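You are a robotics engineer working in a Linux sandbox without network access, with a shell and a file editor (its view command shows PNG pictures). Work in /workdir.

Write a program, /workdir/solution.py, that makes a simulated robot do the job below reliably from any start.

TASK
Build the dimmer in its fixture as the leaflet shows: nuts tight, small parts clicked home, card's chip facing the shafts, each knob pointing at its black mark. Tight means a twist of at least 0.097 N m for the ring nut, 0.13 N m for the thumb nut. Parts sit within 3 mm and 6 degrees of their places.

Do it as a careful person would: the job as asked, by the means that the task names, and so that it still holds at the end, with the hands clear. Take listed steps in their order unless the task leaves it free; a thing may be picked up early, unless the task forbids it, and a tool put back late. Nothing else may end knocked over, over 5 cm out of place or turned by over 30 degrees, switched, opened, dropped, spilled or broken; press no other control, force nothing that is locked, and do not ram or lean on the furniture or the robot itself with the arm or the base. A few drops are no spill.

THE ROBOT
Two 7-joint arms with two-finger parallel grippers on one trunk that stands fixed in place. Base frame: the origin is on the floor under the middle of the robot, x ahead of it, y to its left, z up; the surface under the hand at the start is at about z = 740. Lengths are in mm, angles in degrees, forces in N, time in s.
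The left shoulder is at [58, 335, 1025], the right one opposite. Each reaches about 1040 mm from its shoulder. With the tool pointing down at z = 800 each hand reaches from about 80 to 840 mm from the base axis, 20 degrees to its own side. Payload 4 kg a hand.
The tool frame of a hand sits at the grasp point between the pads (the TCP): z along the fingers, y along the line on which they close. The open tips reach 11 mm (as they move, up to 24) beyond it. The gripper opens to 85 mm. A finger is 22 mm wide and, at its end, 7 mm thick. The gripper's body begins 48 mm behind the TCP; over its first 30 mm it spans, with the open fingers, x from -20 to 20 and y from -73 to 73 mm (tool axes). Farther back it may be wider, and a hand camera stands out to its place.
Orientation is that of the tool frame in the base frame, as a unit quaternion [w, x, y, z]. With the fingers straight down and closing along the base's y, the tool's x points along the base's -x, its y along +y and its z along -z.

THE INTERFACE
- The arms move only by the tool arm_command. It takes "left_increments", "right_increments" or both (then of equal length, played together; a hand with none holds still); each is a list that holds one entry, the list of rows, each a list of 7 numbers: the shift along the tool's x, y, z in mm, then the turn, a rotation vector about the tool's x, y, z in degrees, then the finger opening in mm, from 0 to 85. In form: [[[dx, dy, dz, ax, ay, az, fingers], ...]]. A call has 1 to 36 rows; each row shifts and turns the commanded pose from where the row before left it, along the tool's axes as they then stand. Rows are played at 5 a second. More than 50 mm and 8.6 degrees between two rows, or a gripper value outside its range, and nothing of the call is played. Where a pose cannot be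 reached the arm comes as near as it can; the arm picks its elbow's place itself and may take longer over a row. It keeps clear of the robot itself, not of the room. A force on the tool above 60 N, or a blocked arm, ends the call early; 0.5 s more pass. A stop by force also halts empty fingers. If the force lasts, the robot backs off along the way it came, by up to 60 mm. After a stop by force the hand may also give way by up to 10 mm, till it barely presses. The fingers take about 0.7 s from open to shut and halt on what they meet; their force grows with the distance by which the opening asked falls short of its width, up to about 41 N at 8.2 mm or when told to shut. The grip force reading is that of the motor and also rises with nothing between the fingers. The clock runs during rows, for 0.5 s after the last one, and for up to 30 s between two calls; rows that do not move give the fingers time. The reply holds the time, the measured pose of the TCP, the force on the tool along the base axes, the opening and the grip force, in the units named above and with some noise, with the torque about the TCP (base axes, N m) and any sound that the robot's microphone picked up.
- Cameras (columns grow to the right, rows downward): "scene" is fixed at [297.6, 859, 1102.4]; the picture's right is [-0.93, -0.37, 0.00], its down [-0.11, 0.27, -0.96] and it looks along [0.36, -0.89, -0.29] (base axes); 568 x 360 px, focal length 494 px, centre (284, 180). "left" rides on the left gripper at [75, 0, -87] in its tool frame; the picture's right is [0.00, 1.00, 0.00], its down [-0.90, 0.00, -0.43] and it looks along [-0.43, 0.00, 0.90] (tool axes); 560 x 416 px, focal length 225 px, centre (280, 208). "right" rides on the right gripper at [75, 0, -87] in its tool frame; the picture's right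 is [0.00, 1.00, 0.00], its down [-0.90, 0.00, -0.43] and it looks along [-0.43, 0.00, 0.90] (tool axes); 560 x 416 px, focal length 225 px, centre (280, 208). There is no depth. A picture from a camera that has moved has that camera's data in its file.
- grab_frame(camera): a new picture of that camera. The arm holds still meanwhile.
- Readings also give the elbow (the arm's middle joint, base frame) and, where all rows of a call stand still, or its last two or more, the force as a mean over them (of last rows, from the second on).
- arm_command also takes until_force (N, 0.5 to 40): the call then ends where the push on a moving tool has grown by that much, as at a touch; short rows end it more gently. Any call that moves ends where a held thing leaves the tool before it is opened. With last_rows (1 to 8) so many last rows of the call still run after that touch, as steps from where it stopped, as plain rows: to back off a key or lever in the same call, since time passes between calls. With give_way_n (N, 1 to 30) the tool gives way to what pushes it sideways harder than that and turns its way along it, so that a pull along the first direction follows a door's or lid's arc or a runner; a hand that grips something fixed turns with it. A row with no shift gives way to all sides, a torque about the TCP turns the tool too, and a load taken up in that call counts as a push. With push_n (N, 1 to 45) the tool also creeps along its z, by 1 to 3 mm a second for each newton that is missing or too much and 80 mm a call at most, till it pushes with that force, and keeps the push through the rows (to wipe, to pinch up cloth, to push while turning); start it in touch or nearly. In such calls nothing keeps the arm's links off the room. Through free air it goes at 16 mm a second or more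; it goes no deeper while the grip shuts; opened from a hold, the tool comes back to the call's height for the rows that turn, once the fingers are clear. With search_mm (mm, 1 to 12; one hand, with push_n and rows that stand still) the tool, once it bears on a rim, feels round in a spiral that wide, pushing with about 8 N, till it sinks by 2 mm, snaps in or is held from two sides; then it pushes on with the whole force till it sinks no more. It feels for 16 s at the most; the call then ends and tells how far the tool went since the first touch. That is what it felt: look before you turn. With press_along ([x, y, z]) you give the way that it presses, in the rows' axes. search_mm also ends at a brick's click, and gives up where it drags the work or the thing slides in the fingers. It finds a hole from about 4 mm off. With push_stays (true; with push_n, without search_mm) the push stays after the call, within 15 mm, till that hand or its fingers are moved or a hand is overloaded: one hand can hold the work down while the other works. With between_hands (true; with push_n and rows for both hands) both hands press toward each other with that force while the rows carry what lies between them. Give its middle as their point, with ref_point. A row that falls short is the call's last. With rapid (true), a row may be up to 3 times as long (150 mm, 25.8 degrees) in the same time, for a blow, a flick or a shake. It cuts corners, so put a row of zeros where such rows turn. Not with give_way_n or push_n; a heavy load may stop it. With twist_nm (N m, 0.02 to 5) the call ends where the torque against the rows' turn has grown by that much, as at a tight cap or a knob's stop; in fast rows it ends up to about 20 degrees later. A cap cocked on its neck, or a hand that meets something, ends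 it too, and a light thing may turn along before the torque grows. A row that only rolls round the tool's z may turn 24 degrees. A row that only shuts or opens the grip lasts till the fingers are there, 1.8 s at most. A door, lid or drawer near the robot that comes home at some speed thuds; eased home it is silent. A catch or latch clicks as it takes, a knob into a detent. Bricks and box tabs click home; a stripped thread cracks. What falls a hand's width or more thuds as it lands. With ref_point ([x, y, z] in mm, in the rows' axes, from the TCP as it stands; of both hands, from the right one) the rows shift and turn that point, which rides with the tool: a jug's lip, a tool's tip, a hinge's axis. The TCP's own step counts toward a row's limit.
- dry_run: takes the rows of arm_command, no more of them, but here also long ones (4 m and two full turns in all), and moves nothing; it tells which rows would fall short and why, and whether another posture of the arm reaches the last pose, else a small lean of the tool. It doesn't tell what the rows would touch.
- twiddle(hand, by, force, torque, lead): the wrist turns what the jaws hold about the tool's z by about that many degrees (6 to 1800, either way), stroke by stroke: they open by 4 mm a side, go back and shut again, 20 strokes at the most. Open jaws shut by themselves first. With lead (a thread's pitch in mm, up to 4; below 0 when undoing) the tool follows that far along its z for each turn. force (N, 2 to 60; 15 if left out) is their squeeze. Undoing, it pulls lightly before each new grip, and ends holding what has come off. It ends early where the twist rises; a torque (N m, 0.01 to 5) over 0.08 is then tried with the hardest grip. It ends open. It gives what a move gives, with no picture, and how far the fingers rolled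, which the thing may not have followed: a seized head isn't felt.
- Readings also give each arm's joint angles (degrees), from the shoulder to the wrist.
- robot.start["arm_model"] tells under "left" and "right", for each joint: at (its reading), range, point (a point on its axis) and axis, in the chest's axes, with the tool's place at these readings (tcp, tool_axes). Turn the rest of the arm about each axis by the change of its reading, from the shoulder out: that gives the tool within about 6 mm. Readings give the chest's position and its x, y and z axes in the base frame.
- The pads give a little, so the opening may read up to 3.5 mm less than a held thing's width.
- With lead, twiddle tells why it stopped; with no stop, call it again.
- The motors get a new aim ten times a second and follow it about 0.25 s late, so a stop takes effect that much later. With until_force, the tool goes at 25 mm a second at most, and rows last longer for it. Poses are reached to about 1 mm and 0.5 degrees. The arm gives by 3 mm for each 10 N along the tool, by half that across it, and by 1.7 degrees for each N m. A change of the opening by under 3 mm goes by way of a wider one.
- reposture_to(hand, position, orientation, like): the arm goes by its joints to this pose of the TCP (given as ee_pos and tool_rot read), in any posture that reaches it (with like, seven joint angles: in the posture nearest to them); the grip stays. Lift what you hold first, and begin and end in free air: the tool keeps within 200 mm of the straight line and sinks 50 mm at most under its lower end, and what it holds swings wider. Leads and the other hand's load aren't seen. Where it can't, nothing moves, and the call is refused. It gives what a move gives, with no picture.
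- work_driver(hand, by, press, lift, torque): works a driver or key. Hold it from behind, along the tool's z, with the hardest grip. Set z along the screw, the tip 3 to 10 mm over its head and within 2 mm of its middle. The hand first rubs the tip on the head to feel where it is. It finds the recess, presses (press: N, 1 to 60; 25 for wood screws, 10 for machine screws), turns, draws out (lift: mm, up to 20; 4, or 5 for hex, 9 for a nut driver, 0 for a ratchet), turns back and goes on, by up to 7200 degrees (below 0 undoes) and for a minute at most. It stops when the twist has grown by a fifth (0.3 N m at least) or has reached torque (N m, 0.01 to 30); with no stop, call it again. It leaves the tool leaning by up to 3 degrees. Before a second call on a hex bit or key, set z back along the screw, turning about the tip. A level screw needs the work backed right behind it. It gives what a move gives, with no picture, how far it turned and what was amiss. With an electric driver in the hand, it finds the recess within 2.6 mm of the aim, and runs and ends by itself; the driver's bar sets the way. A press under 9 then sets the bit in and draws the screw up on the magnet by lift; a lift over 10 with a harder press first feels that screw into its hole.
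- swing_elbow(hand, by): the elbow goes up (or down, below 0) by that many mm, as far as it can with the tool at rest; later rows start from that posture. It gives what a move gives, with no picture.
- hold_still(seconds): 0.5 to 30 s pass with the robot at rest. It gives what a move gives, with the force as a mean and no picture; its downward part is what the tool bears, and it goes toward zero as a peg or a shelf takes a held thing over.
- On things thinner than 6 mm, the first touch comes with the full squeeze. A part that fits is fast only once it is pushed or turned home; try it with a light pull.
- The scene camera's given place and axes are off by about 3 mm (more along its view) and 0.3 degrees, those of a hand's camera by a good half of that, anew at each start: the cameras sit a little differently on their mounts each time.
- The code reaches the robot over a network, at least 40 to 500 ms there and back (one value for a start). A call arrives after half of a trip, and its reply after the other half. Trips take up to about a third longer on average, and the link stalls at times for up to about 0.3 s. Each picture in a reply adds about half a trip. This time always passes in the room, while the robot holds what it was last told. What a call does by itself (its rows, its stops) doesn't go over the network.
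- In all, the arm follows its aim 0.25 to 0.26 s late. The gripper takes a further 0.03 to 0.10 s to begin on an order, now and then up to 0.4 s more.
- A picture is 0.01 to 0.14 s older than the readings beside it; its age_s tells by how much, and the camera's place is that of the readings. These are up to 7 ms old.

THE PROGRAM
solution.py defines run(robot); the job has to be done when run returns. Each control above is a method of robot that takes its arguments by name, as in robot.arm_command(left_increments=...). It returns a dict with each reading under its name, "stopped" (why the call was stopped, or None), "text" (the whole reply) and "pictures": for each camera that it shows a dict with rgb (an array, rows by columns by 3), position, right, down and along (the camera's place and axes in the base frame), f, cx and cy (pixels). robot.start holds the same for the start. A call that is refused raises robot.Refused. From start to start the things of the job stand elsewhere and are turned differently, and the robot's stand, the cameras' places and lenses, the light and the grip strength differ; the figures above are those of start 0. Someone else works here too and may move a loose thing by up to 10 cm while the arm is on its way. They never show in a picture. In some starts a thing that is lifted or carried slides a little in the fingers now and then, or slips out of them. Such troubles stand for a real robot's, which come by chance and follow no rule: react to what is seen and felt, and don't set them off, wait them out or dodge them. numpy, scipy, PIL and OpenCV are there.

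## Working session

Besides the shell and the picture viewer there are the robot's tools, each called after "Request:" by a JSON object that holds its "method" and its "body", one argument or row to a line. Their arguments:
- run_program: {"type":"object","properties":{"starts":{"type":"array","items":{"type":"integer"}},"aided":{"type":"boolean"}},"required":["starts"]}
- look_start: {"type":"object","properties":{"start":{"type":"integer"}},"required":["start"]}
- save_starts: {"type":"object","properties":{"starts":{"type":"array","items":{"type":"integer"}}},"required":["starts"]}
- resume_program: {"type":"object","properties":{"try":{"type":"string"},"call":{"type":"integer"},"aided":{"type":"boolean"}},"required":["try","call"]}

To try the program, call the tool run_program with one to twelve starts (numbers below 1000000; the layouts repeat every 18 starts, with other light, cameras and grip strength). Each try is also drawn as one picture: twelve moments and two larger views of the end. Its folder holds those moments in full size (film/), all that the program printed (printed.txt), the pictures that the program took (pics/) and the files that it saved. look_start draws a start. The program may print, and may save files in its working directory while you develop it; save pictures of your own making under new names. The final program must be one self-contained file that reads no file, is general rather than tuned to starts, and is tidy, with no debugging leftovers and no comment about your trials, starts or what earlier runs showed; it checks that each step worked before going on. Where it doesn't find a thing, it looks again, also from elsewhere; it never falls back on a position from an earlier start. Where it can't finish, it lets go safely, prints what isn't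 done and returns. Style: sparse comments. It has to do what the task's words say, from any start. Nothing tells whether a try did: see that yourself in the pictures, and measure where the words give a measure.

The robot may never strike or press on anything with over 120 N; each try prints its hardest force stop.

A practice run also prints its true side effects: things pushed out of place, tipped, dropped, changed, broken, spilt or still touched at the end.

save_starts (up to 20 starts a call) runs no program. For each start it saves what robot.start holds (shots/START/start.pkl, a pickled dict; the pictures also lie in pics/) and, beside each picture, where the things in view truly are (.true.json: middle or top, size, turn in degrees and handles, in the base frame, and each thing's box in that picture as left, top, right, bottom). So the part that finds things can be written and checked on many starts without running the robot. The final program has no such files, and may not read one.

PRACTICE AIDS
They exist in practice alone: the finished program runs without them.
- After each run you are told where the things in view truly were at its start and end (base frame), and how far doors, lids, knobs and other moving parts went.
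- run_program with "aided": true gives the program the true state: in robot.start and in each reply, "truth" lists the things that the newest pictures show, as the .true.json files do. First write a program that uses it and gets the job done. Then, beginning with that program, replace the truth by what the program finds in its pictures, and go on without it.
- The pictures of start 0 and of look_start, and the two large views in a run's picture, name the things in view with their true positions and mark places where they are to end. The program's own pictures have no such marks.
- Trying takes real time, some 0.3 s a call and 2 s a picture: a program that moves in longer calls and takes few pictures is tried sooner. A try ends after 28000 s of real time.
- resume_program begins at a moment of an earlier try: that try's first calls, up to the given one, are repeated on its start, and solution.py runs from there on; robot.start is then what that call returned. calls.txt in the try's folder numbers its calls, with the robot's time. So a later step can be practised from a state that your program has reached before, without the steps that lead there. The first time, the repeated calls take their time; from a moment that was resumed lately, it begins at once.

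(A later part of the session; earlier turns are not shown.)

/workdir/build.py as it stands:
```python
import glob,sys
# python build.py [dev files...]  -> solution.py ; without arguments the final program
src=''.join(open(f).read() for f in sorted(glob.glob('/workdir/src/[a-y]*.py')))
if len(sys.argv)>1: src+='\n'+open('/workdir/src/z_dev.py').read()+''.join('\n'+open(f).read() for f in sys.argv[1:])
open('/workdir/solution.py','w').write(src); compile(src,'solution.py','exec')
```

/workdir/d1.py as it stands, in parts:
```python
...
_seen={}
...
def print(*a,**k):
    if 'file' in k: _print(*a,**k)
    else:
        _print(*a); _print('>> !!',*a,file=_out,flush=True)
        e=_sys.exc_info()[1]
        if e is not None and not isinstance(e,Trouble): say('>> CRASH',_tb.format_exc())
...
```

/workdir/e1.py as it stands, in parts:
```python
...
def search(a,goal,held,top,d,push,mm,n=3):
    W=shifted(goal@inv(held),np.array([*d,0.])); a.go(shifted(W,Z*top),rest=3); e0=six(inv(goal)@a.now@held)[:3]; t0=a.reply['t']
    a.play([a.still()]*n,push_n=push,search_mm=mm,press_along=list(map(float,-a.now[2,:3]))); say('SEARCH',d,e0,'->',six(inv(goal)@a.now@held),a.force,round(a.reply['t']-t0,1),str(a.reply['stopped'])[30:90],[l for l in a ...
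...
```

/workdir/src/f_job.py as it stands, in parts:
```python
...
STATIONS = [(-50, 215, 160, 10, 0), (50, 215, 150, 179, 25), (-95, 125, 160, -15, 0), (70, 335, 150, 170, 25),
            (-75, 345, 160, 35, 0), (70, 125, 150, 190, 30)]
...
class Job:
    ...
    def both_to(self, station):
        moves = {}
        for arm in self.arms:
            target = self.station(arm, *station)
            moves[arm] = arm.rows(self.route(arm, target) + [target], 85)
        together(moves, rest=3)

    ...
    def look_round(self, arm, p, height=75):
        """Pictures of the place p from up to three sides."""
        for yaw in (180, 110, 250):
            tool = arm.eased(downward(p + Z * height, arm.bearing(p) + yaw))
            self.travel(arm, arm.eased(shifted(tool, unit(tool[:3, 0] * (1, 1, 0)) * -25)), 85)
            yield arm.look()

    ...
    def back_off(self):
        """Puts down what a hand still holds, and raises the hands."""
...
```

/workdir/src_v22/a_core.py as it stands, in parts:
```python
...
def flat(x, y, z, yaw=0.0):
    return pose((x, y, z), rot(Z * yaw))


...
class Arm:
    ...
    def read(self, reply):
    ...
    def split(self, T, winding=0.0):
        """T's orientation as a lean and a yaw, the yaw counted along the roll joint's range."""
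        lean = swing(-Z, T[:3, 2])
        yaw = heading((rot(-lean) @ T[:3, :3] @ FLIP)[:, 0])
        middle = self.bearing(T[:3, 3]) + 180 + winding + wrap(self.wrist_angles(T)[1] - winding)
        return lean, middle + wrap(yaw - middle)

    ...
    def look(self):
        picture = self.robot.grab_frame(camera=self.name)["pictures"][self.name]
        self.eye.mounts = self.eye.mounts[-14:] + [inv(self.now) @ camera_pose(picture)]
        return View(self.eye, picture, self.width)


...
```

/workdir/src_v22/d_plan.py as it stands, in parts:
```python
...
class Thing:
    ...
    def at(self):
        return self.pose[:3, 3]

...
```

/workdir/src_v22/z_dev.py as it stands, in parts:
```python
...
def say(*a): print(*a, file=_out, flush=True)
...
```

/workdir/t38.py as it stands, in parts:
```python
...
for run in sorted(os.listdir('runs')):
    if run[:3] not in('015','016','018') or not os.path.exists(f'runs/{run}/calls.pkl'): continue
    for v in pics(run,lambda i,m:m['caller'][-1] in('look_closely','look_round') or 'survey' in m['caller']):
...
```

Request:
{"method": "run_program", "body": {
  "starts": [0,1,2,3,4,5,6,7,8,9,11,12],
  "aided": true
}}

```text
start 0: the program ran to its end; ended at 3985 s after 1223 calls; force stops 0; side effects: none; picture: runs/023_start0/film.png
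truly, at the start (base frame, mm): dimmer board middle [781.0, 231.0, 764.0], turned 49.0 degrees; dimmer cover middle [766.0, -4.0, 755.0], turned 91.0 degrees; blue relay middle [829.0, -111.0, 749.0], turned 87.0 degrees; red driver card middle [664.0, -235.0, 753.0], turned -90.0 degrees; ceramic fuse middle [664.0, -325.0, 755.0], turned -90.0 degrees; ring nut middle [669.0, 379.0, 744.0], turned -116.0 degrees; red knob middle [565.0, 186.0, 749.0], turned -22.0 degrees; red lamp lens middle [605.0, -415.0, 749.0], turned -179.0 degrees; ring nut middle [525.0, 273.0, 744.0], turned -61.0 degrees; yellow knob middle [848.0, 357.0, 749.0], turned 140.0 degrees; yellow lamp lens middle [535.0, 22.0, 749.0], turned -60.0 degrees; ring nut middle [510.0, 131.0, 744.0], turned -62.0 degrees; green knob middle [666.0, 192.0, 749.0], turned 24.0 degrees; green lamp lens middle [631.0, 128.0, 755.0], turned 157.0 degrees; ring nut middle [509.0, 62.0, 744.0], turned -36.0 degrees; blue knob middle [610.0, 200.0, 749.0], turned 20.0 degrees
truly, at the end (base frame, mm): dimmer board middle [639.0, -10.0, 784.0], turned -90.0 degrees; dimmer cover middle [639.0, -10.0, 769.0], turned -90.0 degrees; blue relay middle [507.0, -12.0, 749.0], turned 98.0 degrees; red driver card middle [577.0, -9.0, 745.0], turned -138.0 degrees; ring nut middle [669.0, 379.0, 744.0], turned -116.0 degrees; red knob middle [603.0, 197.0, 767.0], turned -48.0 degrees; red lamp lens middle [605.0, -415.0, 749.0], turned -179.0 degrees; ring nut middle [525.0, 273.0, 744.0], turned -61.0 degrees; yellow knob middle [848.0, 357.0, 749.0], turned 140.0 degrees; ring nut middle [510.0, 131.0, 744.0], turned -62.0 degrees; green knob middle [629.0, -30.0, 804.0], turned -89.0 degrees; green lamp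 lens middle [631.0, 128.0, 755.0], turned 157.0 degrees; ring nut middle [509.0, 62.0, 744.0], turned -36.0 degrees; blue knob middle [610.0, 200.0, 749.0], turned 20.0 degrees; blue lamp lens middle [487.0, -304.0, 749.0], turned 173.0 degrees; thumb nut middle [640.0, -110.0, 795.0], turned 163.0 degrees

start 1: the program ran to its end; ended at 2035 s after 695 calls; force stops 0; side effects: none; picture: runs/023_start1/film.png
truly, at the start (base frame, mm): dimmer board middle [786.0, 139.0, 764.0], turned 6.0 degrees; dimmer cover middle [784.0, -100.0, 755.0], turned 54.0 degrees; blue relay middle [801.0, -315.0, 749.0], turned -5.0 degrees; red driver card middle [664.0, -235.0, 753.0], turned -90.0 degrees; ceramic fuse middle [665.0, -325.0, 755.0], turned -90.0 degrees; ring nut middle [634.0, 344.0, 744.0], turned 133.0 degrees; red knob middle [747.0, 209.0, 749.0], turned -99.0 degrees; red lamp lens middle [531.0, -22.0, 749.0], turned 157.0 degrees; ring nut middle [486.0, 202.0, 744.0], turned -97.0 degrees; yellow knob middle [604.0, 303.0, 749.0], turned -22.0 degrees; yellow lamp lens middle [519.0, 40.0, 749.0], turned -8.0 degrees; ring nut middle [627.0, 239.0, 744.0], turned -142.0 degrees; green knob middle [676.0, 218.0, 749.0], turned 32.0 degrees; green lamp lens middle [488.0, 59.0, 749.0], turned 145.0 degrees; ring nut middle [597.0, 194.0, 744.0], turned -171.0 degrees; blue knob middle [671.0, 290.0, 749.0], turned -105.0 degrees
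truly, at the end (base frame, mm): dimmer board middle [640.0, -9.0, 784.0], turned -90.0 degrees; dimmer cover middle [640.0, -10.0, 769.0], turned -90.0 degrees; blue relay middle [677.0, -208.0, 753.0], turned 24.0 degrees; ring nut middle [634.0, 344.0, 744.0], turned 133.0 degrees; red knob middle [747.0, 209.0, 749.0], turned -99.0 degrees; ring nut middle [630.0, 11.0, 794.0], turned -96.0 degrees; yellow knob middle [604.0, 303.0, 749.0], turned -22.0 degrees; green knob middle [676.0, 218.0, 749.0], turned 32.0 degrees; green lamp lens middle [658.0, -30.0, 787.0], turned -174.0 degrees; ring nut middle [630.0, 51.0, 794.0], turned -148.0 degrees; blue knob middle [671.0, 290.0, 749.0], turned -105.0 degrees; thumb nut middle [640.0, 90.0, 807.0], turned -26.0 degrees; lead box middle [565.0, -525.0, 760.0], turned -2.0 degrees; blue lid middle [655.0, 535.0, 757.0], turned -90.0 degrees; potentiometer box middle [555.0, -620.0, 765.0], turned 3.0 degrees; nut box middle [715.0, -530.0, 756.0], turned 4.0 degrees

start 2: the program ran to its end; ended at 1237 s after 407 calls; force stops 0; side effects: none; picture: runs/023_start2/film.png
truly, at the start (base frame, mm): dimmer board middle [721.0, 240.0, 764.0], turned -69.0 degrees; dimmer cover middle [770.0, -68.0, 755.0], turned -72.0 degrees; blue relay middle [469.0, 78.0, 749.0], turned 60.0 degrees; red driver card middle [664.0, -285.0, 753.0], turned -90.0 degrees; ceramic fuse middle [664.0, -375.0, 755.0], turned -90.0 degrees; ring nut middle [556.0, 279.0, 744.0], turned -37.0 degrees; red knob middle [521.0, 168.0, 749.0], turned 63.0 degrees; red lamp lens middle [879.0, -299.0, 749.0], turned 102.0 degrees; ring nut middle [584.0, 119.0, 744.0], turned -164.0 degrees; yellow knob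 middle [614.0, 311.0, 749.0], turned 148.0 degrees; yellow lamp lens middle [775.0, -315.0, 749.0], turned -156.0 degrees; ring nut middle [550.0, 113.0, 744.0], turned -87.0 degrees; green knob middle [726.0, 87.0, 749.0], turned 167.0 degrees; green lamp lens middle [520.0, -142.0, 749.0], turned -105.0 degrees; ring nut middle [507.0, 103.0, 744.0], turned -82.0 degrees; blue knob middle [575.0, 199.0, 749.0], turned -164.0 degrees
truly, at the end (base frame, mm): dimmer board middle [590.0, -63.0, 765.0], turned -85.0 degrees; dimmer cover middle [506.0, 148.0, 759.0], turned -178.0 degrees; blue relay middle [720.0, -51.0, 749.0], turned 46.0 degrees; red driver card middle [700.0, -59.0, 742.0], turned 92.0 degrees; ring nut middle [556.0, 279.0, 744.0], turned -37.0 degrees; yellow knob middle [614.0, 311.0, 749.0], turned 148.0 degrees; green knob middle [726.0, 87.0, 749.0], turned 167.0 degrees; green lamp lens middle [520.0, -142.0, 749.0], turned -105.0 degrees; blue knob middle [575.0, 199.0, 749.0], turned -164.0 degrees; thumb nut middle [507.0, 277.0, 746.0], turned 127.0 degrees; thumb nut middle [527.0, 49.0, 746.0], turned 85.0 degrees; lead box middle [565.0, -575.0, 760.0], turned -2.0 degrees; potentiometer box middle [555.0, -670.0, 765.0], turned 3.0 degrees; dimmer chassis middle [640.0, -60.0, 770.0], turned -90.0 degrees; nut box middle [715.0, -580.0, 756.0], turned 4.0 degrees; knob box middle [710.0, -670.0, 762.0], turned -5.0 degrees
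large; not done: cover, right thumb nut, red lens, yellow knob, green knob, blue knob
withdrawing: there is no free place for the cover

start 3: the program ran to its end; ended at 2531 s after 880 calls; force stops 0; side effects: none; picture: runs/023_start3/film.png
truly, at the start (base frame, mm): dimmer board middle [879.0, 247.0, 764.0], turned -35.0 degrees; dimmer cover middle [898.0, -93.0, 755.0], turned -73.0 degrees; blue relay middle [647.0, -53.0, 749.0], turned 161.0 degrees; red driver card middle [764.0, -235.0, 753.0], turned -90.0 degrees; ceramic fuse middle [764.0, -325.0, 755.0], turned -90.0 degrees; ring nut middle [726.0, 282.0, 744.0], turned 6.0 degrees; red knob middle [671.0, 180.0, 749.0], turned 99.0 degrees; red lamp lens middle [598.0, -399.0, 749.0], turned 0.0 degrees; ring nut middle [710.0, 344.0, 744.0], turned -112.0 degrees; yellow knob middle [784.0, 346.0, 749.0], turned -24.0 degrees; yellow lamp lens middle [578.0, -343.0, 749.0], turned -117.0 degrees; ring nut middle [682.0, 231.0, 744.0], turned -88.0 degrees; green knob middle [666.0, 4.0, 749.0], turned 134.0 degrees; green lamp lens middle [634.0, 76.0, 749.0], turned 168.0 degrees; ring nut middle [584.0, 109.0, 744.0], turned -89.0 degrees; blue knob middle [643.0, 268.0, 749.0], turned -96.0 degrees
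truly, at the end (base frame, mm): dimmer board middle [740.0, -10.0, 784.0], turned -90.0 degrees; dimmer cover middle [740.0, -11.0, 769.0], turned -90.0 degrees; ceramic fuse middle [758.0, -191.0, 747.0], turned 90.0 degrees; ring nut middle [726.0, 282.0, 744.0], turned 6.0 degrees; red knob middle [671.0, 180.0, 749.0], turned 99.0 degrees; red lamp lens middle [598.0, -399.0, 749.0], turned 0.0 degrees; ring nut middle [710.0, 344.0, 744.0], turned -112.0 degrees; yellow knob middle [784.0, 346.0, 749.0], turned -24.0 degrees; yellow lamp lens middle [758.0, 9.0, 787.0], turned -146.0 degrees; ring nut middle [730.0, -30.0, 789.0], turned 134.0 degrees; green knob middle [666.0, 13.0, 749.0], turned 139.0 degrees; ring nut middle [730.0, 50.0, 794.0], turned -85.0 degrees; blue knob middle [643.0, 268.0, 749.0], turned -96.0 degrees; thumb nut middle [628.0, 227.0, 746.0], turned 112.0 degrees; thumb nut middle [740.0, 90.0, 795.0], turned 61.0 degrees; lead box middle [665.0, -525.0, 760.0], turned -2.0 degrees

start 4: the program ran to its end; ended at 2621 s after 851 calls; force stops 0; side effects: none; picture: runs/023_start4/film.png
truly, at the start (base frame, mm): dimmer board middle [850.0, 329.0, 764.0], turned -124.0 degrees; dimmer cover middle [803.0, -161.0, 755.0], turned -80.0 degrees; blue relay middle [583.0, -134.0, 749.0], turned 86.0 degrees; red driver card middle [714.0, -235.0, 753.0], turned -90.0 degrees; ceramic fuse middle [714.0, -325.0, 755.0], turned -90.0 degrees; ring nut middle [562.0, 273.0, 744.0], turned 34.0 degrees; red knob middle [812.0, 159.0, 749.0], turned -128.0 degrees; red lamp lens middle [621.0, -190.0, 749.0], turned -50.0 degrees; ring nut middle [557.0, 222.0, 744.0], turned 101.0 degrees; yellow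 knob middle [690.0, 338.0, 749.0], turned -156.0 degrees; yellow lamp lens middle [605.0, 24.0, 749.0], turned 74.0 degrees; ring nut middle [529.0, 114.0, 744.0], turned 22.0 degrees; green knob middle [736.0, 185.0, 749.0], turned 19.0 degrees; green lamp lens middle [582.0, -50.0, 749.0], turned -16.0 degrees; ring nut middle [689.0, 222.0, 744.0], turned -75.0 degrees; blue knob middle [714.0, 265.0, 749.0], turned -108.0 degrees
truly, at the end (base frame, mm): dimmer board middle [690.0, -10.0, 784.0], turned -90.0 degrees; dimmer cover middle [690.0, -9.0, 769.0], turned -90.0 degrees; ring nut middle [562.0, 273.0, 744.0], turned 34.0 degrees; red knob middle [681.0, 50.0, 804.0], turned -90.0 degrees; red lamp lens middle [621.0, -190.0, 749.0], turned -50.0 degrees; ring nut middle [557.0, 222.0, 744.0], turned 101.0 degrees; yellow knob middle [690.0, 338.0, 749.0], turned -156.0 degrees; yellow lamp lens middle [708.0, 11.0, 787.0], turned 170.0 degrees; ring nut middle [529.0, 114.0, 744.0], turned 22.0 degrees; green lamp lens middle [582.0, -50.0, 749.0], turned -16.0 degrees; blue knob middle [680.0, -70.0, 805.0], turned -88.0 degrees; blue lamp lens middle [560.0, -210.0, 749.0], turned -13.0 degrees; thumb nut middle [572.0, -103.0, 749.0], turned 2.0 degrees; lead box middle [615.0, -525.0, 760.0], turned -2.0 degrees; blue lid middle [705.0, 535.0, 757.0], turned -90.0 degrees; potentiometer box middle [605.0, -620.0, 765.0], turned 3.0 degrees

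start 5: the program ran to its end; ended at 3370 s after 1094 calls; force stops 0; side effects: none; picture: runs/023_start5/film.png
truly, at the start (base frame, mm): dimmer board middle [832.0, 239.0, 764.0], turned 86.0 degrees; dimmer cover middle [825.0, 18.0, 755.0], turned -122.0 degrees; blue relay middle [560.0, -76.0, 749.0], turned 85.0 degrees; red driver card middle [714.0, -235.0, 753.0], turned -90.0 degrees; ceramic fuse middle [715.0, -325.0, 755.0], turned -90.0 degrees; ring nut middle [569.0, 338.0, 744.0], turned -82.0 degrees; red knob middle [724.0, 232.0, 749.0], turned -160.0 degrees; red lamp lens middle [611.0, -47.0, 749.0], turned 84.0 degrees; ring nut middle [635.0, 336.0, 744.0], turned 156.0 degrees; yellow knob middle [687.0, 335.0, 749.0], turned -168.0 degrees; yellow lamp lens middle [874.0, -147.0, 749.0], turned -44.0 degrees; ring nut middle [521.0, 109.0, 744.0], turned -157.0 degrees; green knob middle [587.0, 94.0, 749.0], turned 135.0 degrees; green lamp lens middle [626.0, 74.0, 749.0], turned -8.0 degrees; ring nut middle [588.0, 42.0, 744.0], turned 46.0 degrees; blue knob middle [627.0, 182.0, 749.0], turned -86.0 degrees
truly, at the end (base frame, mm): dimmer board middle [690.0, -10.0, 784.0], turned -90.0 degrees; dimmer cover middle [690.0, -11.0, 771.0], turned -90.0 degrees; red driver card middle [743.0, -236.0, 744.0], turned 8.0 degrees; red knob middle [724.0, 232.0, 749.0], turned -160.0 degrees; ring nut middle [569.0, 9.0, 744.0], turned 52.0 degrees; yellow knob middle [687.0, 335.0, 749.0], turned -168.0 degrees; yellow lamp lens middle [708.0, 9.0, 789.0], turned 115.0 degrees; ring nut middle [680.0, -30.0, 794.0], turned 119.0 degrees; green knob middle [587.0, 94.0, 749.0], turned 135.0 degrees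; ring nut middle [681.0, 50.0, 794.0], turned 45.0 degrees; blue knob middle [627.0, 182.0, 749.0], turned -86.0 degrees; blue lamp lens middle [708.0, -71.0, 788.0], turned 97.0 degrees; thumb nut middle [690.0, 90.0, 795.0], turned -56.0 degrees; thumb nut middle [571.0, -88.0, 749.0], turned 45.0 degrees; lead box middle [615.0, -525.0, 760.0], turned -2.0 degrees; blue lid middle [705.0, 535.0, 757.0], turned -90.0 degrees

start 6: the program ran to its end; ended at 2367 s after 741 calls; force stops 0; side effects: none; picture: runs/023_start6/film.png
truly, at the start (base frame, mm): dimmer board middle [839.0, 82.0, 764.0], turned -57.0 degrees; dimmer cover middle [816.0, -150.0, 755.0], turned 83.0 degrees; blue relay middle [612.0, -238.0, 749.0], turned 59.0 degrees; red driver card middle [714.0, -285.0, 753.0], turned -90.0 degrees; ring nut middle [537.0, 151.0, 744.0], turned -79.0 degrees; red knob middle [616.0, 182.0, 749.0], turned -56.0 degrees; red lamp lens middle [575.0, -80.0, 749.0], turned 165.0 degrees; ring nut middle [725.0, 250.0, 744.0], turned -123.0 degrees; yellow knob middle [761.0, 303.0, 749.0], turned 142.0 degrees; ring nut middle [732.0, 211.0, 744.0], turned -115.0 degrees; green knob middle [691.0, 143.0, 749.0], turned -154.0 degrees; green lamp lens middle [571.0, -285.0, 749.0], turned 45.0 degrees; ring nut middle [586.0, 14.0, 744.0], turned 160.0 degrees; blue knob middle [739.0, 133.0, 749.0], turned 1.0 degrees; blue lamp lens middle [610.0, -316.0, 749.0], turned -144.0 degrees; thumb nut middle [556.0, 274.0, 746.0], turned 14.0 degrees
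truly, at the end (base frame, mm): dimmer board middle [689.0, -60.0, 784.0], turned -90.0 degrees; dimmer cover middle [689.0, -61.0, 769.0], turned -90.0 degrees; ring nut middle [537.0, 151.0, 744.0], turned -79.0 degrees; red knob middle [679.0, 0.0, 804.0], turned -90.0 degrees; ring nut middle [725.0, 250.0, 744.0], turned -123.0 degrees; yellow knob middle [761.0, 303.0, 749.0], turned 142.0 degrees; yellow lamp lens middle [707.0, -41.0, 787.0], turned 77.0 degrees; ring nut middle [732.0, 211.0, 744.0], turned -115.0 degrees; green knob middle [679.0, -80.0, 804.0], turned -90.0 degrees; green lamp lens middle [571.0, -285.0, 749.0], turned 45.0 degrees; ring nut middle [586.0, 14.0, 744.0], turned 160.0 degrees; blue knob middle [680.0, -120.0, 805.0], turned -88.0 degrees; blue lamp lens middle [610.0, -316.0, 749.0], turned -144.0 degrees; thumb nut middle [690.0, -160.0, 795.0], turned -63.0 degrees; lead box middle [615.0, -575.0, 760.0], turned -2.0 degrees; potentiometer box middle [605.0, -670.0, 765.0], turned 3.0 degrees

start 7: the program ran to its end; ended at 2342 s after 807 calls; force stops 0; side effects: none; picture: runs/023_start7/film.png
truly, at the start (base frame, mm): dimmer board middle [811.0, 154.0, 764.0], turned -46.0 degrees; dimmer cover middle [772.0, -162.0, 755.0], turned -89.0 degrees; blue relay middle [553.0, -69.0, 749.0], turned 37.0 degrees; red driver card middle [664.0, -185.0, 753.0], turned -90.0 degrees; ceramic fuse middle [664.0, -275.0, 755.0], turned -90.0 degrees; ring nut middle [608.0, 364.0, 744.0], turned 42.0 degrees; red knob middle [676.0, 282.0, 749.0], turned -54.0 degrees; red lamp lens middle [530.0, -252.0, 749.0], turned -13.0 degrees; ring nut middle [474.0, 223.0, 744.0], turned -116.0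 degrees; yellow knob middle [751.0, 361.0, 749.0], turned 32.0 degrees; ring nut middle [592.0, 300.0, 744.0], turned -56.0 degrees; green knob middle [675.0, 219.0, 749.0], turned -70.0 degrees; green lamp lens middle [492.0, -186.0, 749.0], turned -179.0 degrees; ring nut middle [575.0, 228.0, 744.0], turned 119.0 degrees; blue knob middle [779.0, 290.0, 749.0], turned -128.0 degrees; blue lamp lens middle [556.0, -202.0, 749.0], turned -134.0 degrees
truly, at the end (base frame, mm): dimmer board middle [640.0, 40.0, 784.0], turned -90.0 degrees; dimmer cover middle [640.0, 41.0, 769.0], turned -90.0 degrees; ring nut middle [608.0, 364.0, 744.0], turned 42.0 degrees; red knob middle [676.0, 282.0, 749.0], turned -54.0 degrees; red lamp lens middle [530.0, -252.0, 749.0], turned -13.0 degrees; ring nut middle [631.0, 100.0, 794.0], turned -116.0 degrees; yellow knob middle [751.0, 361.0, 749.0], turned 32.0 degrees; ring nut middle [630.0, 60.0, 794.0], turned -71.0 degrees; green knob middle [675.0, 219.0, 749.0], turned -70.0 degrees; green lamp lens middle [658.0, 21.0, 787.0], turned 144.0 degrees; ring nut middle [614.0, 140.0, 789.0], turned 124.0 degrees; blue knob middle [779.0, 290.0, 749.0], turned -128.0 degrees; thumb nut middle [519.0, 59.0, 746.0], turned -46.0 degrees; lead box middle [565.0, -475.0, 760.0], turned -2.0 degrees; blue lid middle [655.0, 585.0, 757.0], turned -90.0 degrees; potentiometer box middle [555.0, -570.0, 765.0], turned 3.0 degrees

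start 8: the program ran to its end; ended at 1941 s after 536 calls; force stops 0; side effects: none; picture: runs/023_start8/film.png
truly, at the start (base frame, mm): dimmer board middle [822.0, 297.0, 764.0], turned -100.0 degrees; dimmer cover middle [797.0, 49.0, 755.0], turned -86.0 degrees; blue relay middle [488.0, 36.0, 749.0], turned 67.0 degrees; red driver card middle [664.0, -185.0, 753.0], turned -90.0 degrees; ceramic fuse middle [664.0, -275.0, 755.0], turned -90.0 degrees; ring nut middle [505.0, 317.0, 744.0], turned -129.0 degrees; red knob middle [723.0, 274.0, 749.0], turned 113.0 degrees; red lamp lens middle [545.0, -107.0, 749.0], turned -14.0 degrees; ring nut middle [653.0, 254.0, 744.0], turned -101.0 degrees; yellow knob middle [677.0, 384.0, 749.0], turned -26.0 degrees; yellow lamp lens middle [563.0, 2.0, 749.0], turned 30.0 degrees; ring nut middle [580.0, 255.0, 744.0], turned -78.0 degrees; green knob middle [724.0, 155.0, 749.0], turned -167.0 degrees; green lamp lens middle [498.0, -61.0, 749.0], turned 91.0 degrees; ring nut middle [492.0, 124.0, 744.0], turned -142.0 degrees; blue knob middle [743.0, 363.0, 749.0], turned -131.0 degrees
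truly, at the end (base frame, mm): dimmer board middle [640.0, 40.0, 784.0], turned -90.0 degrees; dimmer cover middle [719.0, -358.0, 755.0], turned -165.0 degrees; blue relay middle [653.0, 79.0, 775.0], turned -176.0 degrees; red driver card middle [652.0, 40.0, 771.0], turned -90.0 degrees; ring nut middle [505.0, 317.0, 744.0], turned -129.0 degrees; red knob middle [723.0, 274.0, 749.0], turned 113.0 degrees; red lamp lens middle [545.0, -107.0, 749.0], turned -14.0 degrees; ring nut middle [653.0, 254.0, 744.0], turned -101.0 degrees; yellow knob middle [677.0, 384.0, 749.0], turned -26.0 degrees; yellow lamp lens middle [563.0, 2.0, 749.0], turned 30.0 degrees; ring nut middle [580.0, 255.0, 744.0], turned -78.0 degrees; green knob middle [724.0, 155.0, 749.0], turned -167.0 degrees; green lamp lens middle [498.0, -61.0, 749.0], turned 91.0 degrees; ring nut middle [492.0, 124.0, 744.0], turned -142.0 degrees; blue knob middle [743.0, 363.0, 749.0], turned -131.0 degrees; blue lamp lens middle [556.0, -36.0, 749.0], turned -65.0 degrees
large; not done: cover, right thumb nut, red lens, yellow knob, green knob, blue knob

start 9: the program ran to its end; ended at 2730 s after 921 calls; force stops 0; side effects: none; picture: runs/023_start9/film.png
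truly, at the start (base frame, mm): dimmer board middle [784.0, 286.0, 764.0], turned 37.0 degrees; dimmer cover middle [756.0, 56.0, 755.0], turned -72.0 degrees; blue relay middle [427.0, -27.0, 749.0], turned 80.0 degrees; red driver card middle [614.0, -235.0, 753.0], turned -90.0 degrees; ceramic fuse middle [614.0, -325.0, 755.0], turned -90.0 degrees; ring nut middle [482.0, 321.0, 744.0], turned 43.0 degrees; red knob middle [622.0, 185.0, 749.0], turned 19.0 degrees; red lamp lens middle [575.0, -322.0, 753.0], turned 65.0 degrees; ring nut middle [538.0, 208.0, 744.0], turned -118.0 degrees; yellow knob middle [664.0, 329.0, 749.0], turned -83.0 degrees; yellow lamp lens middle [673.0, -159.0, 749.0], turned 107.0 degrees; ring nut middle [556.0, 302.0, 744.0], turned -167.0 degrees; green knob middle [560.0, 162.0, 749.0], turned -154.0 degrees; green lamp lens middle [460.0, 6.0, 749.0], turned -56.0 degrees; ring nut middle [512.0, 145.0, 744.0], turned -34.0 degrees; blue knob middle [498.0, 252.0, 749.0], turned -107.0 degrees
truly, at the end (base frame, mm): dimmer board middle [590.0, -9.0, 784.0], turned -90.0 degrees; dimmer cover middle [590.0, -9.0, 769.0], turned -90.0 degrees; red knob middle [622.0, 185.0, 749.0], turned 19.0 degrees; red lamp lens middle [608.0, 51.0, 787.0], turned 29.0 degrees; ring nut middle [580.0, -69.0, 794.0], turned -94.0 degrees; yellow knob middle [664.0, 329.0, 749.0], turned -83.0 degrees; yellow lamp lens middle [673.0, -159.0, 749.0], turned 107.0 degrees; green knob middle [560.0, 162.0, 749.0], turned -154.0 degrees; green lamp lens middle [608.0, -29.0, 787.0], turned 153.0 degrees; blue lamp lens middle [734.0, -147.0, 749.0], turned 66.0 degrees; thumb nut middle [428.0, 302.0, 746.0], turned 13.0 degrees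; thumb nut middle [590.0, 90.0, 795.0], turned 164.0 degrees; lead box middle [515.0, -525.0, 760.0], turned -2.0 degrees; blue lid middle [605.0, 535.0, 757.0], turned -90.0 degrees; potentiometer box middle [505.0, -620.0, 765.0], turned 3.0 degrees; nut box middle [665.0, -530.0, 756.0], turned 4.0 degrees

start 11: the program ran to its end; ended at 2881 s after 957 calls; force stops 0; side effects: none; picture: runs/023_start11/film.png
truly, at the start (base frame, mm): dimmer board middle [829.0, 248.0, 764.0], turned -81.0 degrees; dimmer cover middle [836.0, 18.0, 755.0], turned -99.0 degrees; blue relay middle [843.0, -165.0, 749.0], turned -30.0 degrees; red driver card middle [714.0, -185.0, 753.0], turned -90.0 degrees; ceramic fuse middle [714.0, -275.0, 755.0], turned -90.0 degrees; ring nut middle [632.0, 396.0, 744.0], turned 105.0 degrees; red knob middle [657.0, 236.0, 749.0], turned -36.0 degrees; red lamp lens middle [896.0, -202.0, 749.0], turned 64.0 degrees; ring nut middle [543.0, 272.0, 744.0], turned 62.0 degrees; yellow knob middle [742.0, 293.0, 749.0], turned -49.0 degrees; yellow lamp lens middle [543.0, -78.0, 749.0], turned -89.0 degrees; ring nut middle [573.0, 201.0, 744.0], turned 20.0 degrees; green knob middle [753.0, 242.0, 749.0], turned 51.0 degrees; green lamp lens middle [570.0, 169.0, 749.0], turned 86.0 degrees; ring nut middle [560.0, 135.0, 744.0], turned -121.0 degrees; blue knob middle [625.0, 282.0, 749.0], turned 105.0 degrees
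truly, at the end (base frame, mm): dimmer board middle [690.0, 40.0, 784.0], turned -90.0 degrees; dimmer cover middle [691.0, 39.0, 769.0], turned -90.0 degrees; red driver card middle [694.0, -176.0, 746.0], turned -22.0 degrees; ring nut middle [632.0, 396.0, 744.0], turned 105.0 degrees; red knob middle [680.0, 100.0, 804.0], turned -90.0 degrees; red lamp lens middle [896.0, -202.0, 749.0], turned 64.0 degrees; ring nut middle [543.0, 272.0, 744.0], turned 62.0 degrees; yellow knob middle [680.0, 60.0, 805.0], turned -89.0 degrees; yellow lamp lens middle [543.0, -78.0, 749.0], turned -89.0 degrees; ring nut middle [573.0, 201.0, 744.0], turned 20.0 degrees; green knob middle [680.0, 20.0, 804.0], turned -90.0 degrees; green lamp lens middle [570.0, 169.0, 749.0], turned 86.0 degrees; ring nut middle [560.0, 135.0, 744.0], turned -121.0 degrees; blue knob middle [625.0, 282.0, 749.0], turned 105.0 degrees; blue lamp lens middle [708.0, -21.0, 787.0], turned 103.0 degrees; thumb nut middle [690.0, -60.0, 794.0], turned 40.0 degrees

start 12: the program ran to its end; ended at 2963 s after 832 calls; force stops 0; side effects: none; picture: runs/023_start12/film.png
truly, at the start (base frame, mm): dimmer board middle [742.0, 259.0, 764.0], turned -90.0 degrees; dimmer cover middle [725.0, -58.0, 755.0], turned -105.0 degrees; blue relay middle [466.0, -266.0, 749.0], turned -36.0 degrees; red driver card middle [614.0, -185.0, 753.0], turned -90.0 degrees; ceramic fuse middle [614.0, -275.0, 755.0], turned -90.0 degrees; ring nut middle [594.0, 382.0, 744.0], turned -144.0 degrees; red knob middle [656.0, 254.0, 749.0], turned 162.0 degrees; red lamp lens middle [519.0, -282.0, 749.0], turned 134.0 degrees; ring nut middle [597.0, 274.0, 744.0], turned -61.0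 degrees; yellow knob middle [731.0, 398.0, 749.0], turned 144.0 degrees; yellow lamp lens middle [673.0, -232.0, 749.0], turned -4.0 degrees; ring nut middle [568.0, 325.0, 744.0], turned -76.0 degrees; green knob middle [751.0, 117.0, 749.0], turned -156.0 degrees; green lamp lens middle [516.0, 121.0, 749.0], turned 127.0 degrees; ring nut middle [445.0, 123.0, 744.0], turned 101.0 degrees; blue knob middle [641.0, 338.0, 749.0], turned -132.0 degrees
truly, at the end (base frame, mm): dimmer board middle [590.0, 39.0, 784.0], turned -90.0 degrees; dimmer cover middle [589.0, 40.0, 769.0], turned -90.0 degrees; red driver card middle [589.0, -115.0, 744.0], turned -48.0 degrees; ceramic fuse middle [611.0, -124.0, 743.0], turned 68.0 degrees; ring nut middle [594.0, 382.0, 744.0], turned -144.0 degrees; red knob middle [656.0, 254.0, 749.0], turned 162.0 degrees; red lamp lens middle [519.0, -282.0, 749.0], turned 134.0 degrees; ring nut middle [580.0, 19.0, 794.0], turned 59.0 degrees; yellow knob middle [731.0, 398.0, 749.0], turned 144.0 degrees; yellow lamp lens middle [607.0, 60.0, 787.0], turned 28.0 degrees; ring nut middle [568.0, 325.0, 744.0], turned -76.0 degrees; green knob middle [751.0, 117.0, 749.0], turned -156.0 degrees; ring nut middle [579.0, 99.0, 794.0], turned 44.0 degrees; blue knob middle [641.0, 338.0, 749.0], turned -132.0 degrees; blue lamp lens middle [587.0, 1.0, 790.0], turned 51.0 degrees; thumb nut middle [428.0, 228.0, 746.0], turned 160.0 degrees
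```

```bash
cd /workdir; cat > t66.py <<'E'
import glob,re,sys,collections
run=sys.argv[1]; res=collections.defaultdict(list)
for d in sorted(glob.glob(f'runs/{run}_start*'),key=lambda d:int(d.split('start')[1])):
    s=d.split('start')[1]; L=open(d+'/out.txt').read().split('\n'); cur=None; ev={}
    for l in L:
        if l.startswith('>> ===='): cur=l[8:l.index(' t=')]; ev.setdefault(cur,dict(how='-',errs=[],skip=None))
        if l.startswith('>> SLIP'): ev[cur]['how']=re.search(r'(ramp|over|hover)',l).group(1)
        if l.startswith('>> !! SKIPPED'): ev[cur]['skip']=l[14+len(cur):]
        elif l.startswith('>> !! ') and cur and l[6:].startswith(cur): ev[cur]['errs'].append(l[7+len(cur):])
        if l.startswith('>> CRASH'): ev[cur]['errs'].append('CRASH')
    for k,e in ev.items():
        kind=[w for w in ('board','relay','card','fuse','cover','thumb','ring','lens','knob') if w in k][0]
        errs=[re.sub(r'^the |^no ','',x.replace(k,'').replace('ring nut','').replace('thumb nut','')).strip()[:26] for x in e['errs'][e['how']!='-':]]
        if e['how']!='-' or errs: res[kind].append((e['how'],s,k,e['skip'],[x for i,x in enumerate(errs) if x not in errs[:i]]))
for kind,v in res.items():
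    print('==',kind,'ok:',' '.join(f"{h}{s}{'*'*bool(e)}" for h,s,k,sk,e in sorted(v) if sk is None))
    for h,s,k,sk,e in sorted(v):
        if sk is not None: print('   FAIL',h,s,k[:8] if kind in('lens','knob') else '',sk.replace('.0','')[:50],e)
E
python t66.py 023
```

```text
== relay ok: over3 ramp6 ramp7
   FAIL hover 11   [([704, 80, 778], 0)] ['was found']
   FAIL hover 12   [([604, 80, 778], 0)] ['was found']
   FAIL hover 4   [([704, 30, 778], 1)] ['was found']
   FAIL hover 5   [([700, 30, 774], 21)] ['was found']
   FAIL over 2   [([720, -51, 749], 90)] ['is out of reach', 'was found']
   FAIL over 8   [([653, 80, 775], 134)] ['was found']
   FAIL over 9   [([603, 32, 777], 7)] ['was found']
   FAIL ramp 0   [([745, -127, 749], 90)] ['fingers did not get round ', 'fingers closed to 15.1 mm ']
   FAIL ramp 1   [([677, -208, 753], 0)] ['fingers did not get round ']
== card ok: hover8 hover9 over1 over6
   FAIL hover 2   [([655, -61, 763], 0)] ['did not click home']
   FAIL hover 3   [([745, -11, 766], 104)] ['is out of reach', 'was found']
   FAIL over 0   [([577, -9, 745], 82)] ['fingers did not get round ']
   FAIL over 7   [([643, 39, 765], 89)] ['was found', 'fingers did not get round ', 'is out of reach']
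   FAIL ramp 11   [([695, -173, 746], 90)] ['fingers closed to 0.0 mm o', 'fingers closed to 0.1 mm o']
   FAIL ramp 12   [([589, -115, 744], 98)] ['is out of reach', 'was found']
   FAIL ramp 4   [([703, -104, 758], 86)] ['fingers did not get round ', 'is out of reach', 'was found']
   FAIL ramp 5   [([743, -236, 744], 88)] ['fingers did not get round ']
== fuse ok: 
   FAIL hover 0   [([652, -49, 773], 10)] ['was found', 'fingers closed to 30.3 mm ', 'fingers closed to 30.8 mm ']
   FAIL hover 1   [([652, -50, 773], 16)] ['is out of reach', 'was found', 'fingers closed to 30.7 mm ']
   FAIL hover 6   [([701, -101, 773], 13)] ['is out of reach', 'was found', 'fingers closed to 30.7 mm ']
   FAIL hover 7   [([653, -2, 773], 12)] ['was found', 'fingers closed to 29.9 mm ', 'fingers closed to 30.4 mm ']
   FAIL over 11   [([684, -6, 765], 155)] ['was found', 'slipped in the fingers or ', 'fingers closed to 30.4 mm ']
   FAIL over 12   [([611, -124, 743], 81)] ['was found', 'fingers closed to 30.6 mm ', 'fingers closed to 30.3 mm ']
   FAIL over 4   [([702, -48, 772], 10)] ['is out of reach', 'was found', 'fingers closed to 30.8 mm ']
   FAIL over 5   [([697, -86, 765], 95)] ['is out of reach', 'was found', 'fingers closed to 28.8 mm ']
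   FAIL ramp 2   [([659, -209, 748], 21)] ['was found', 'fingers closed to 29.2 mm ', 'fingers closed to 30.3 mm ']
   FAIL ramp 3   [([758, -191, 747], 171)] ['was found', 'fingers closed to 30.6 mm ', 'fingers closed to 30.5 mm ']
   FAIL ramp 8   [([657, -123, 743], 171)] ['was found', 'slipped in the fingers or ', 'fingers closed to 30.6 mm ']
   FAIL ramp 9   [([607, -197, 747], 171)] ['was found', 'slipped in the fingers or ', 'fingers closed to 30.7 mm ']
== thumb ok: hover1 hover4* over12 over5* ramp0 ramp3 ramp6 ramp9
   FAIL hover 11   [] ['did not go into its place', 'slipped in the fingers or ']
   FAIL hover 7   [([639, 141, 813], 1), ([640, 140, 794], 0)] ['slipped in the fingers or ', 'did not go into its place']
== lens ok: hover1 hover5 hover7 over0 over12 over3 over5* over6 over9 ramp1 ramp11 ramp3 ramp4 ramp7 ramp9
   FAIL hover 12 blue len  [([587, 1, 790], 90)] ['fingers did not get round ']
== knob ok: over0 over11 over4 over6 ramp11 ramp4 ramp6
   FAIL - 0 blue kno  [([610, 200, 749], 0)] ['fingers closed to 15.2 mm ', 'was found', 'fingers closed to 15.3 mm ', 'fingers closed to 14.7 mm ', 'fingers closed to 15.4 mm ']
   FAIL hover 11 yellow k  [([681, 60, 805], 0)] ['fingers closed to 17.5 mm ', 'was found', 'fingers closed to 18.1 mm ']
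   FAIL hover 4 blue kno  [([680, -70, 805], 0)] ['was found']
   FAIL hover 6 blue kno  [([680, -120, 805], 0)] ['was found']
   FAIL ramp 0 red knob  [([603, 197, 767], 0)] ['is out of reach', 'was found']
== board ok: hover12 hover3 hover5 hover9 ramp1 ramp7
== cover ok: -11* over1 over12 over3 over5 over7 over9
   FAIL - 2   [([641, -60, 833], 3)] ['did not go into its place', 'there is no free place for']
   FAIL - 8   [([641, 40, 833], 1)] ['was found', 'did not go into its place']
== ring ok: over1 over3 over7 over9 ramp1 ramp12 ramp5 ramp7
   FAIL hover 12   [([594, 382, 744], 0), ([580, 100, 825], 1), ([56 ['did not go into its place']
   FAIL hover 3   [([726, 282, 744], 0), ([710, 344, 744], 0), ([72 ['did not go into its place']
   FAIL hover 5   [([679, -31, 823], 0), ([680, -31, 794], 0), ([68 ['did not go into its place']
   FAIL hover 9   [([482, 321, 744], 0), ([579, 11, 824], 1), ([556 ['did not go into its place']
```

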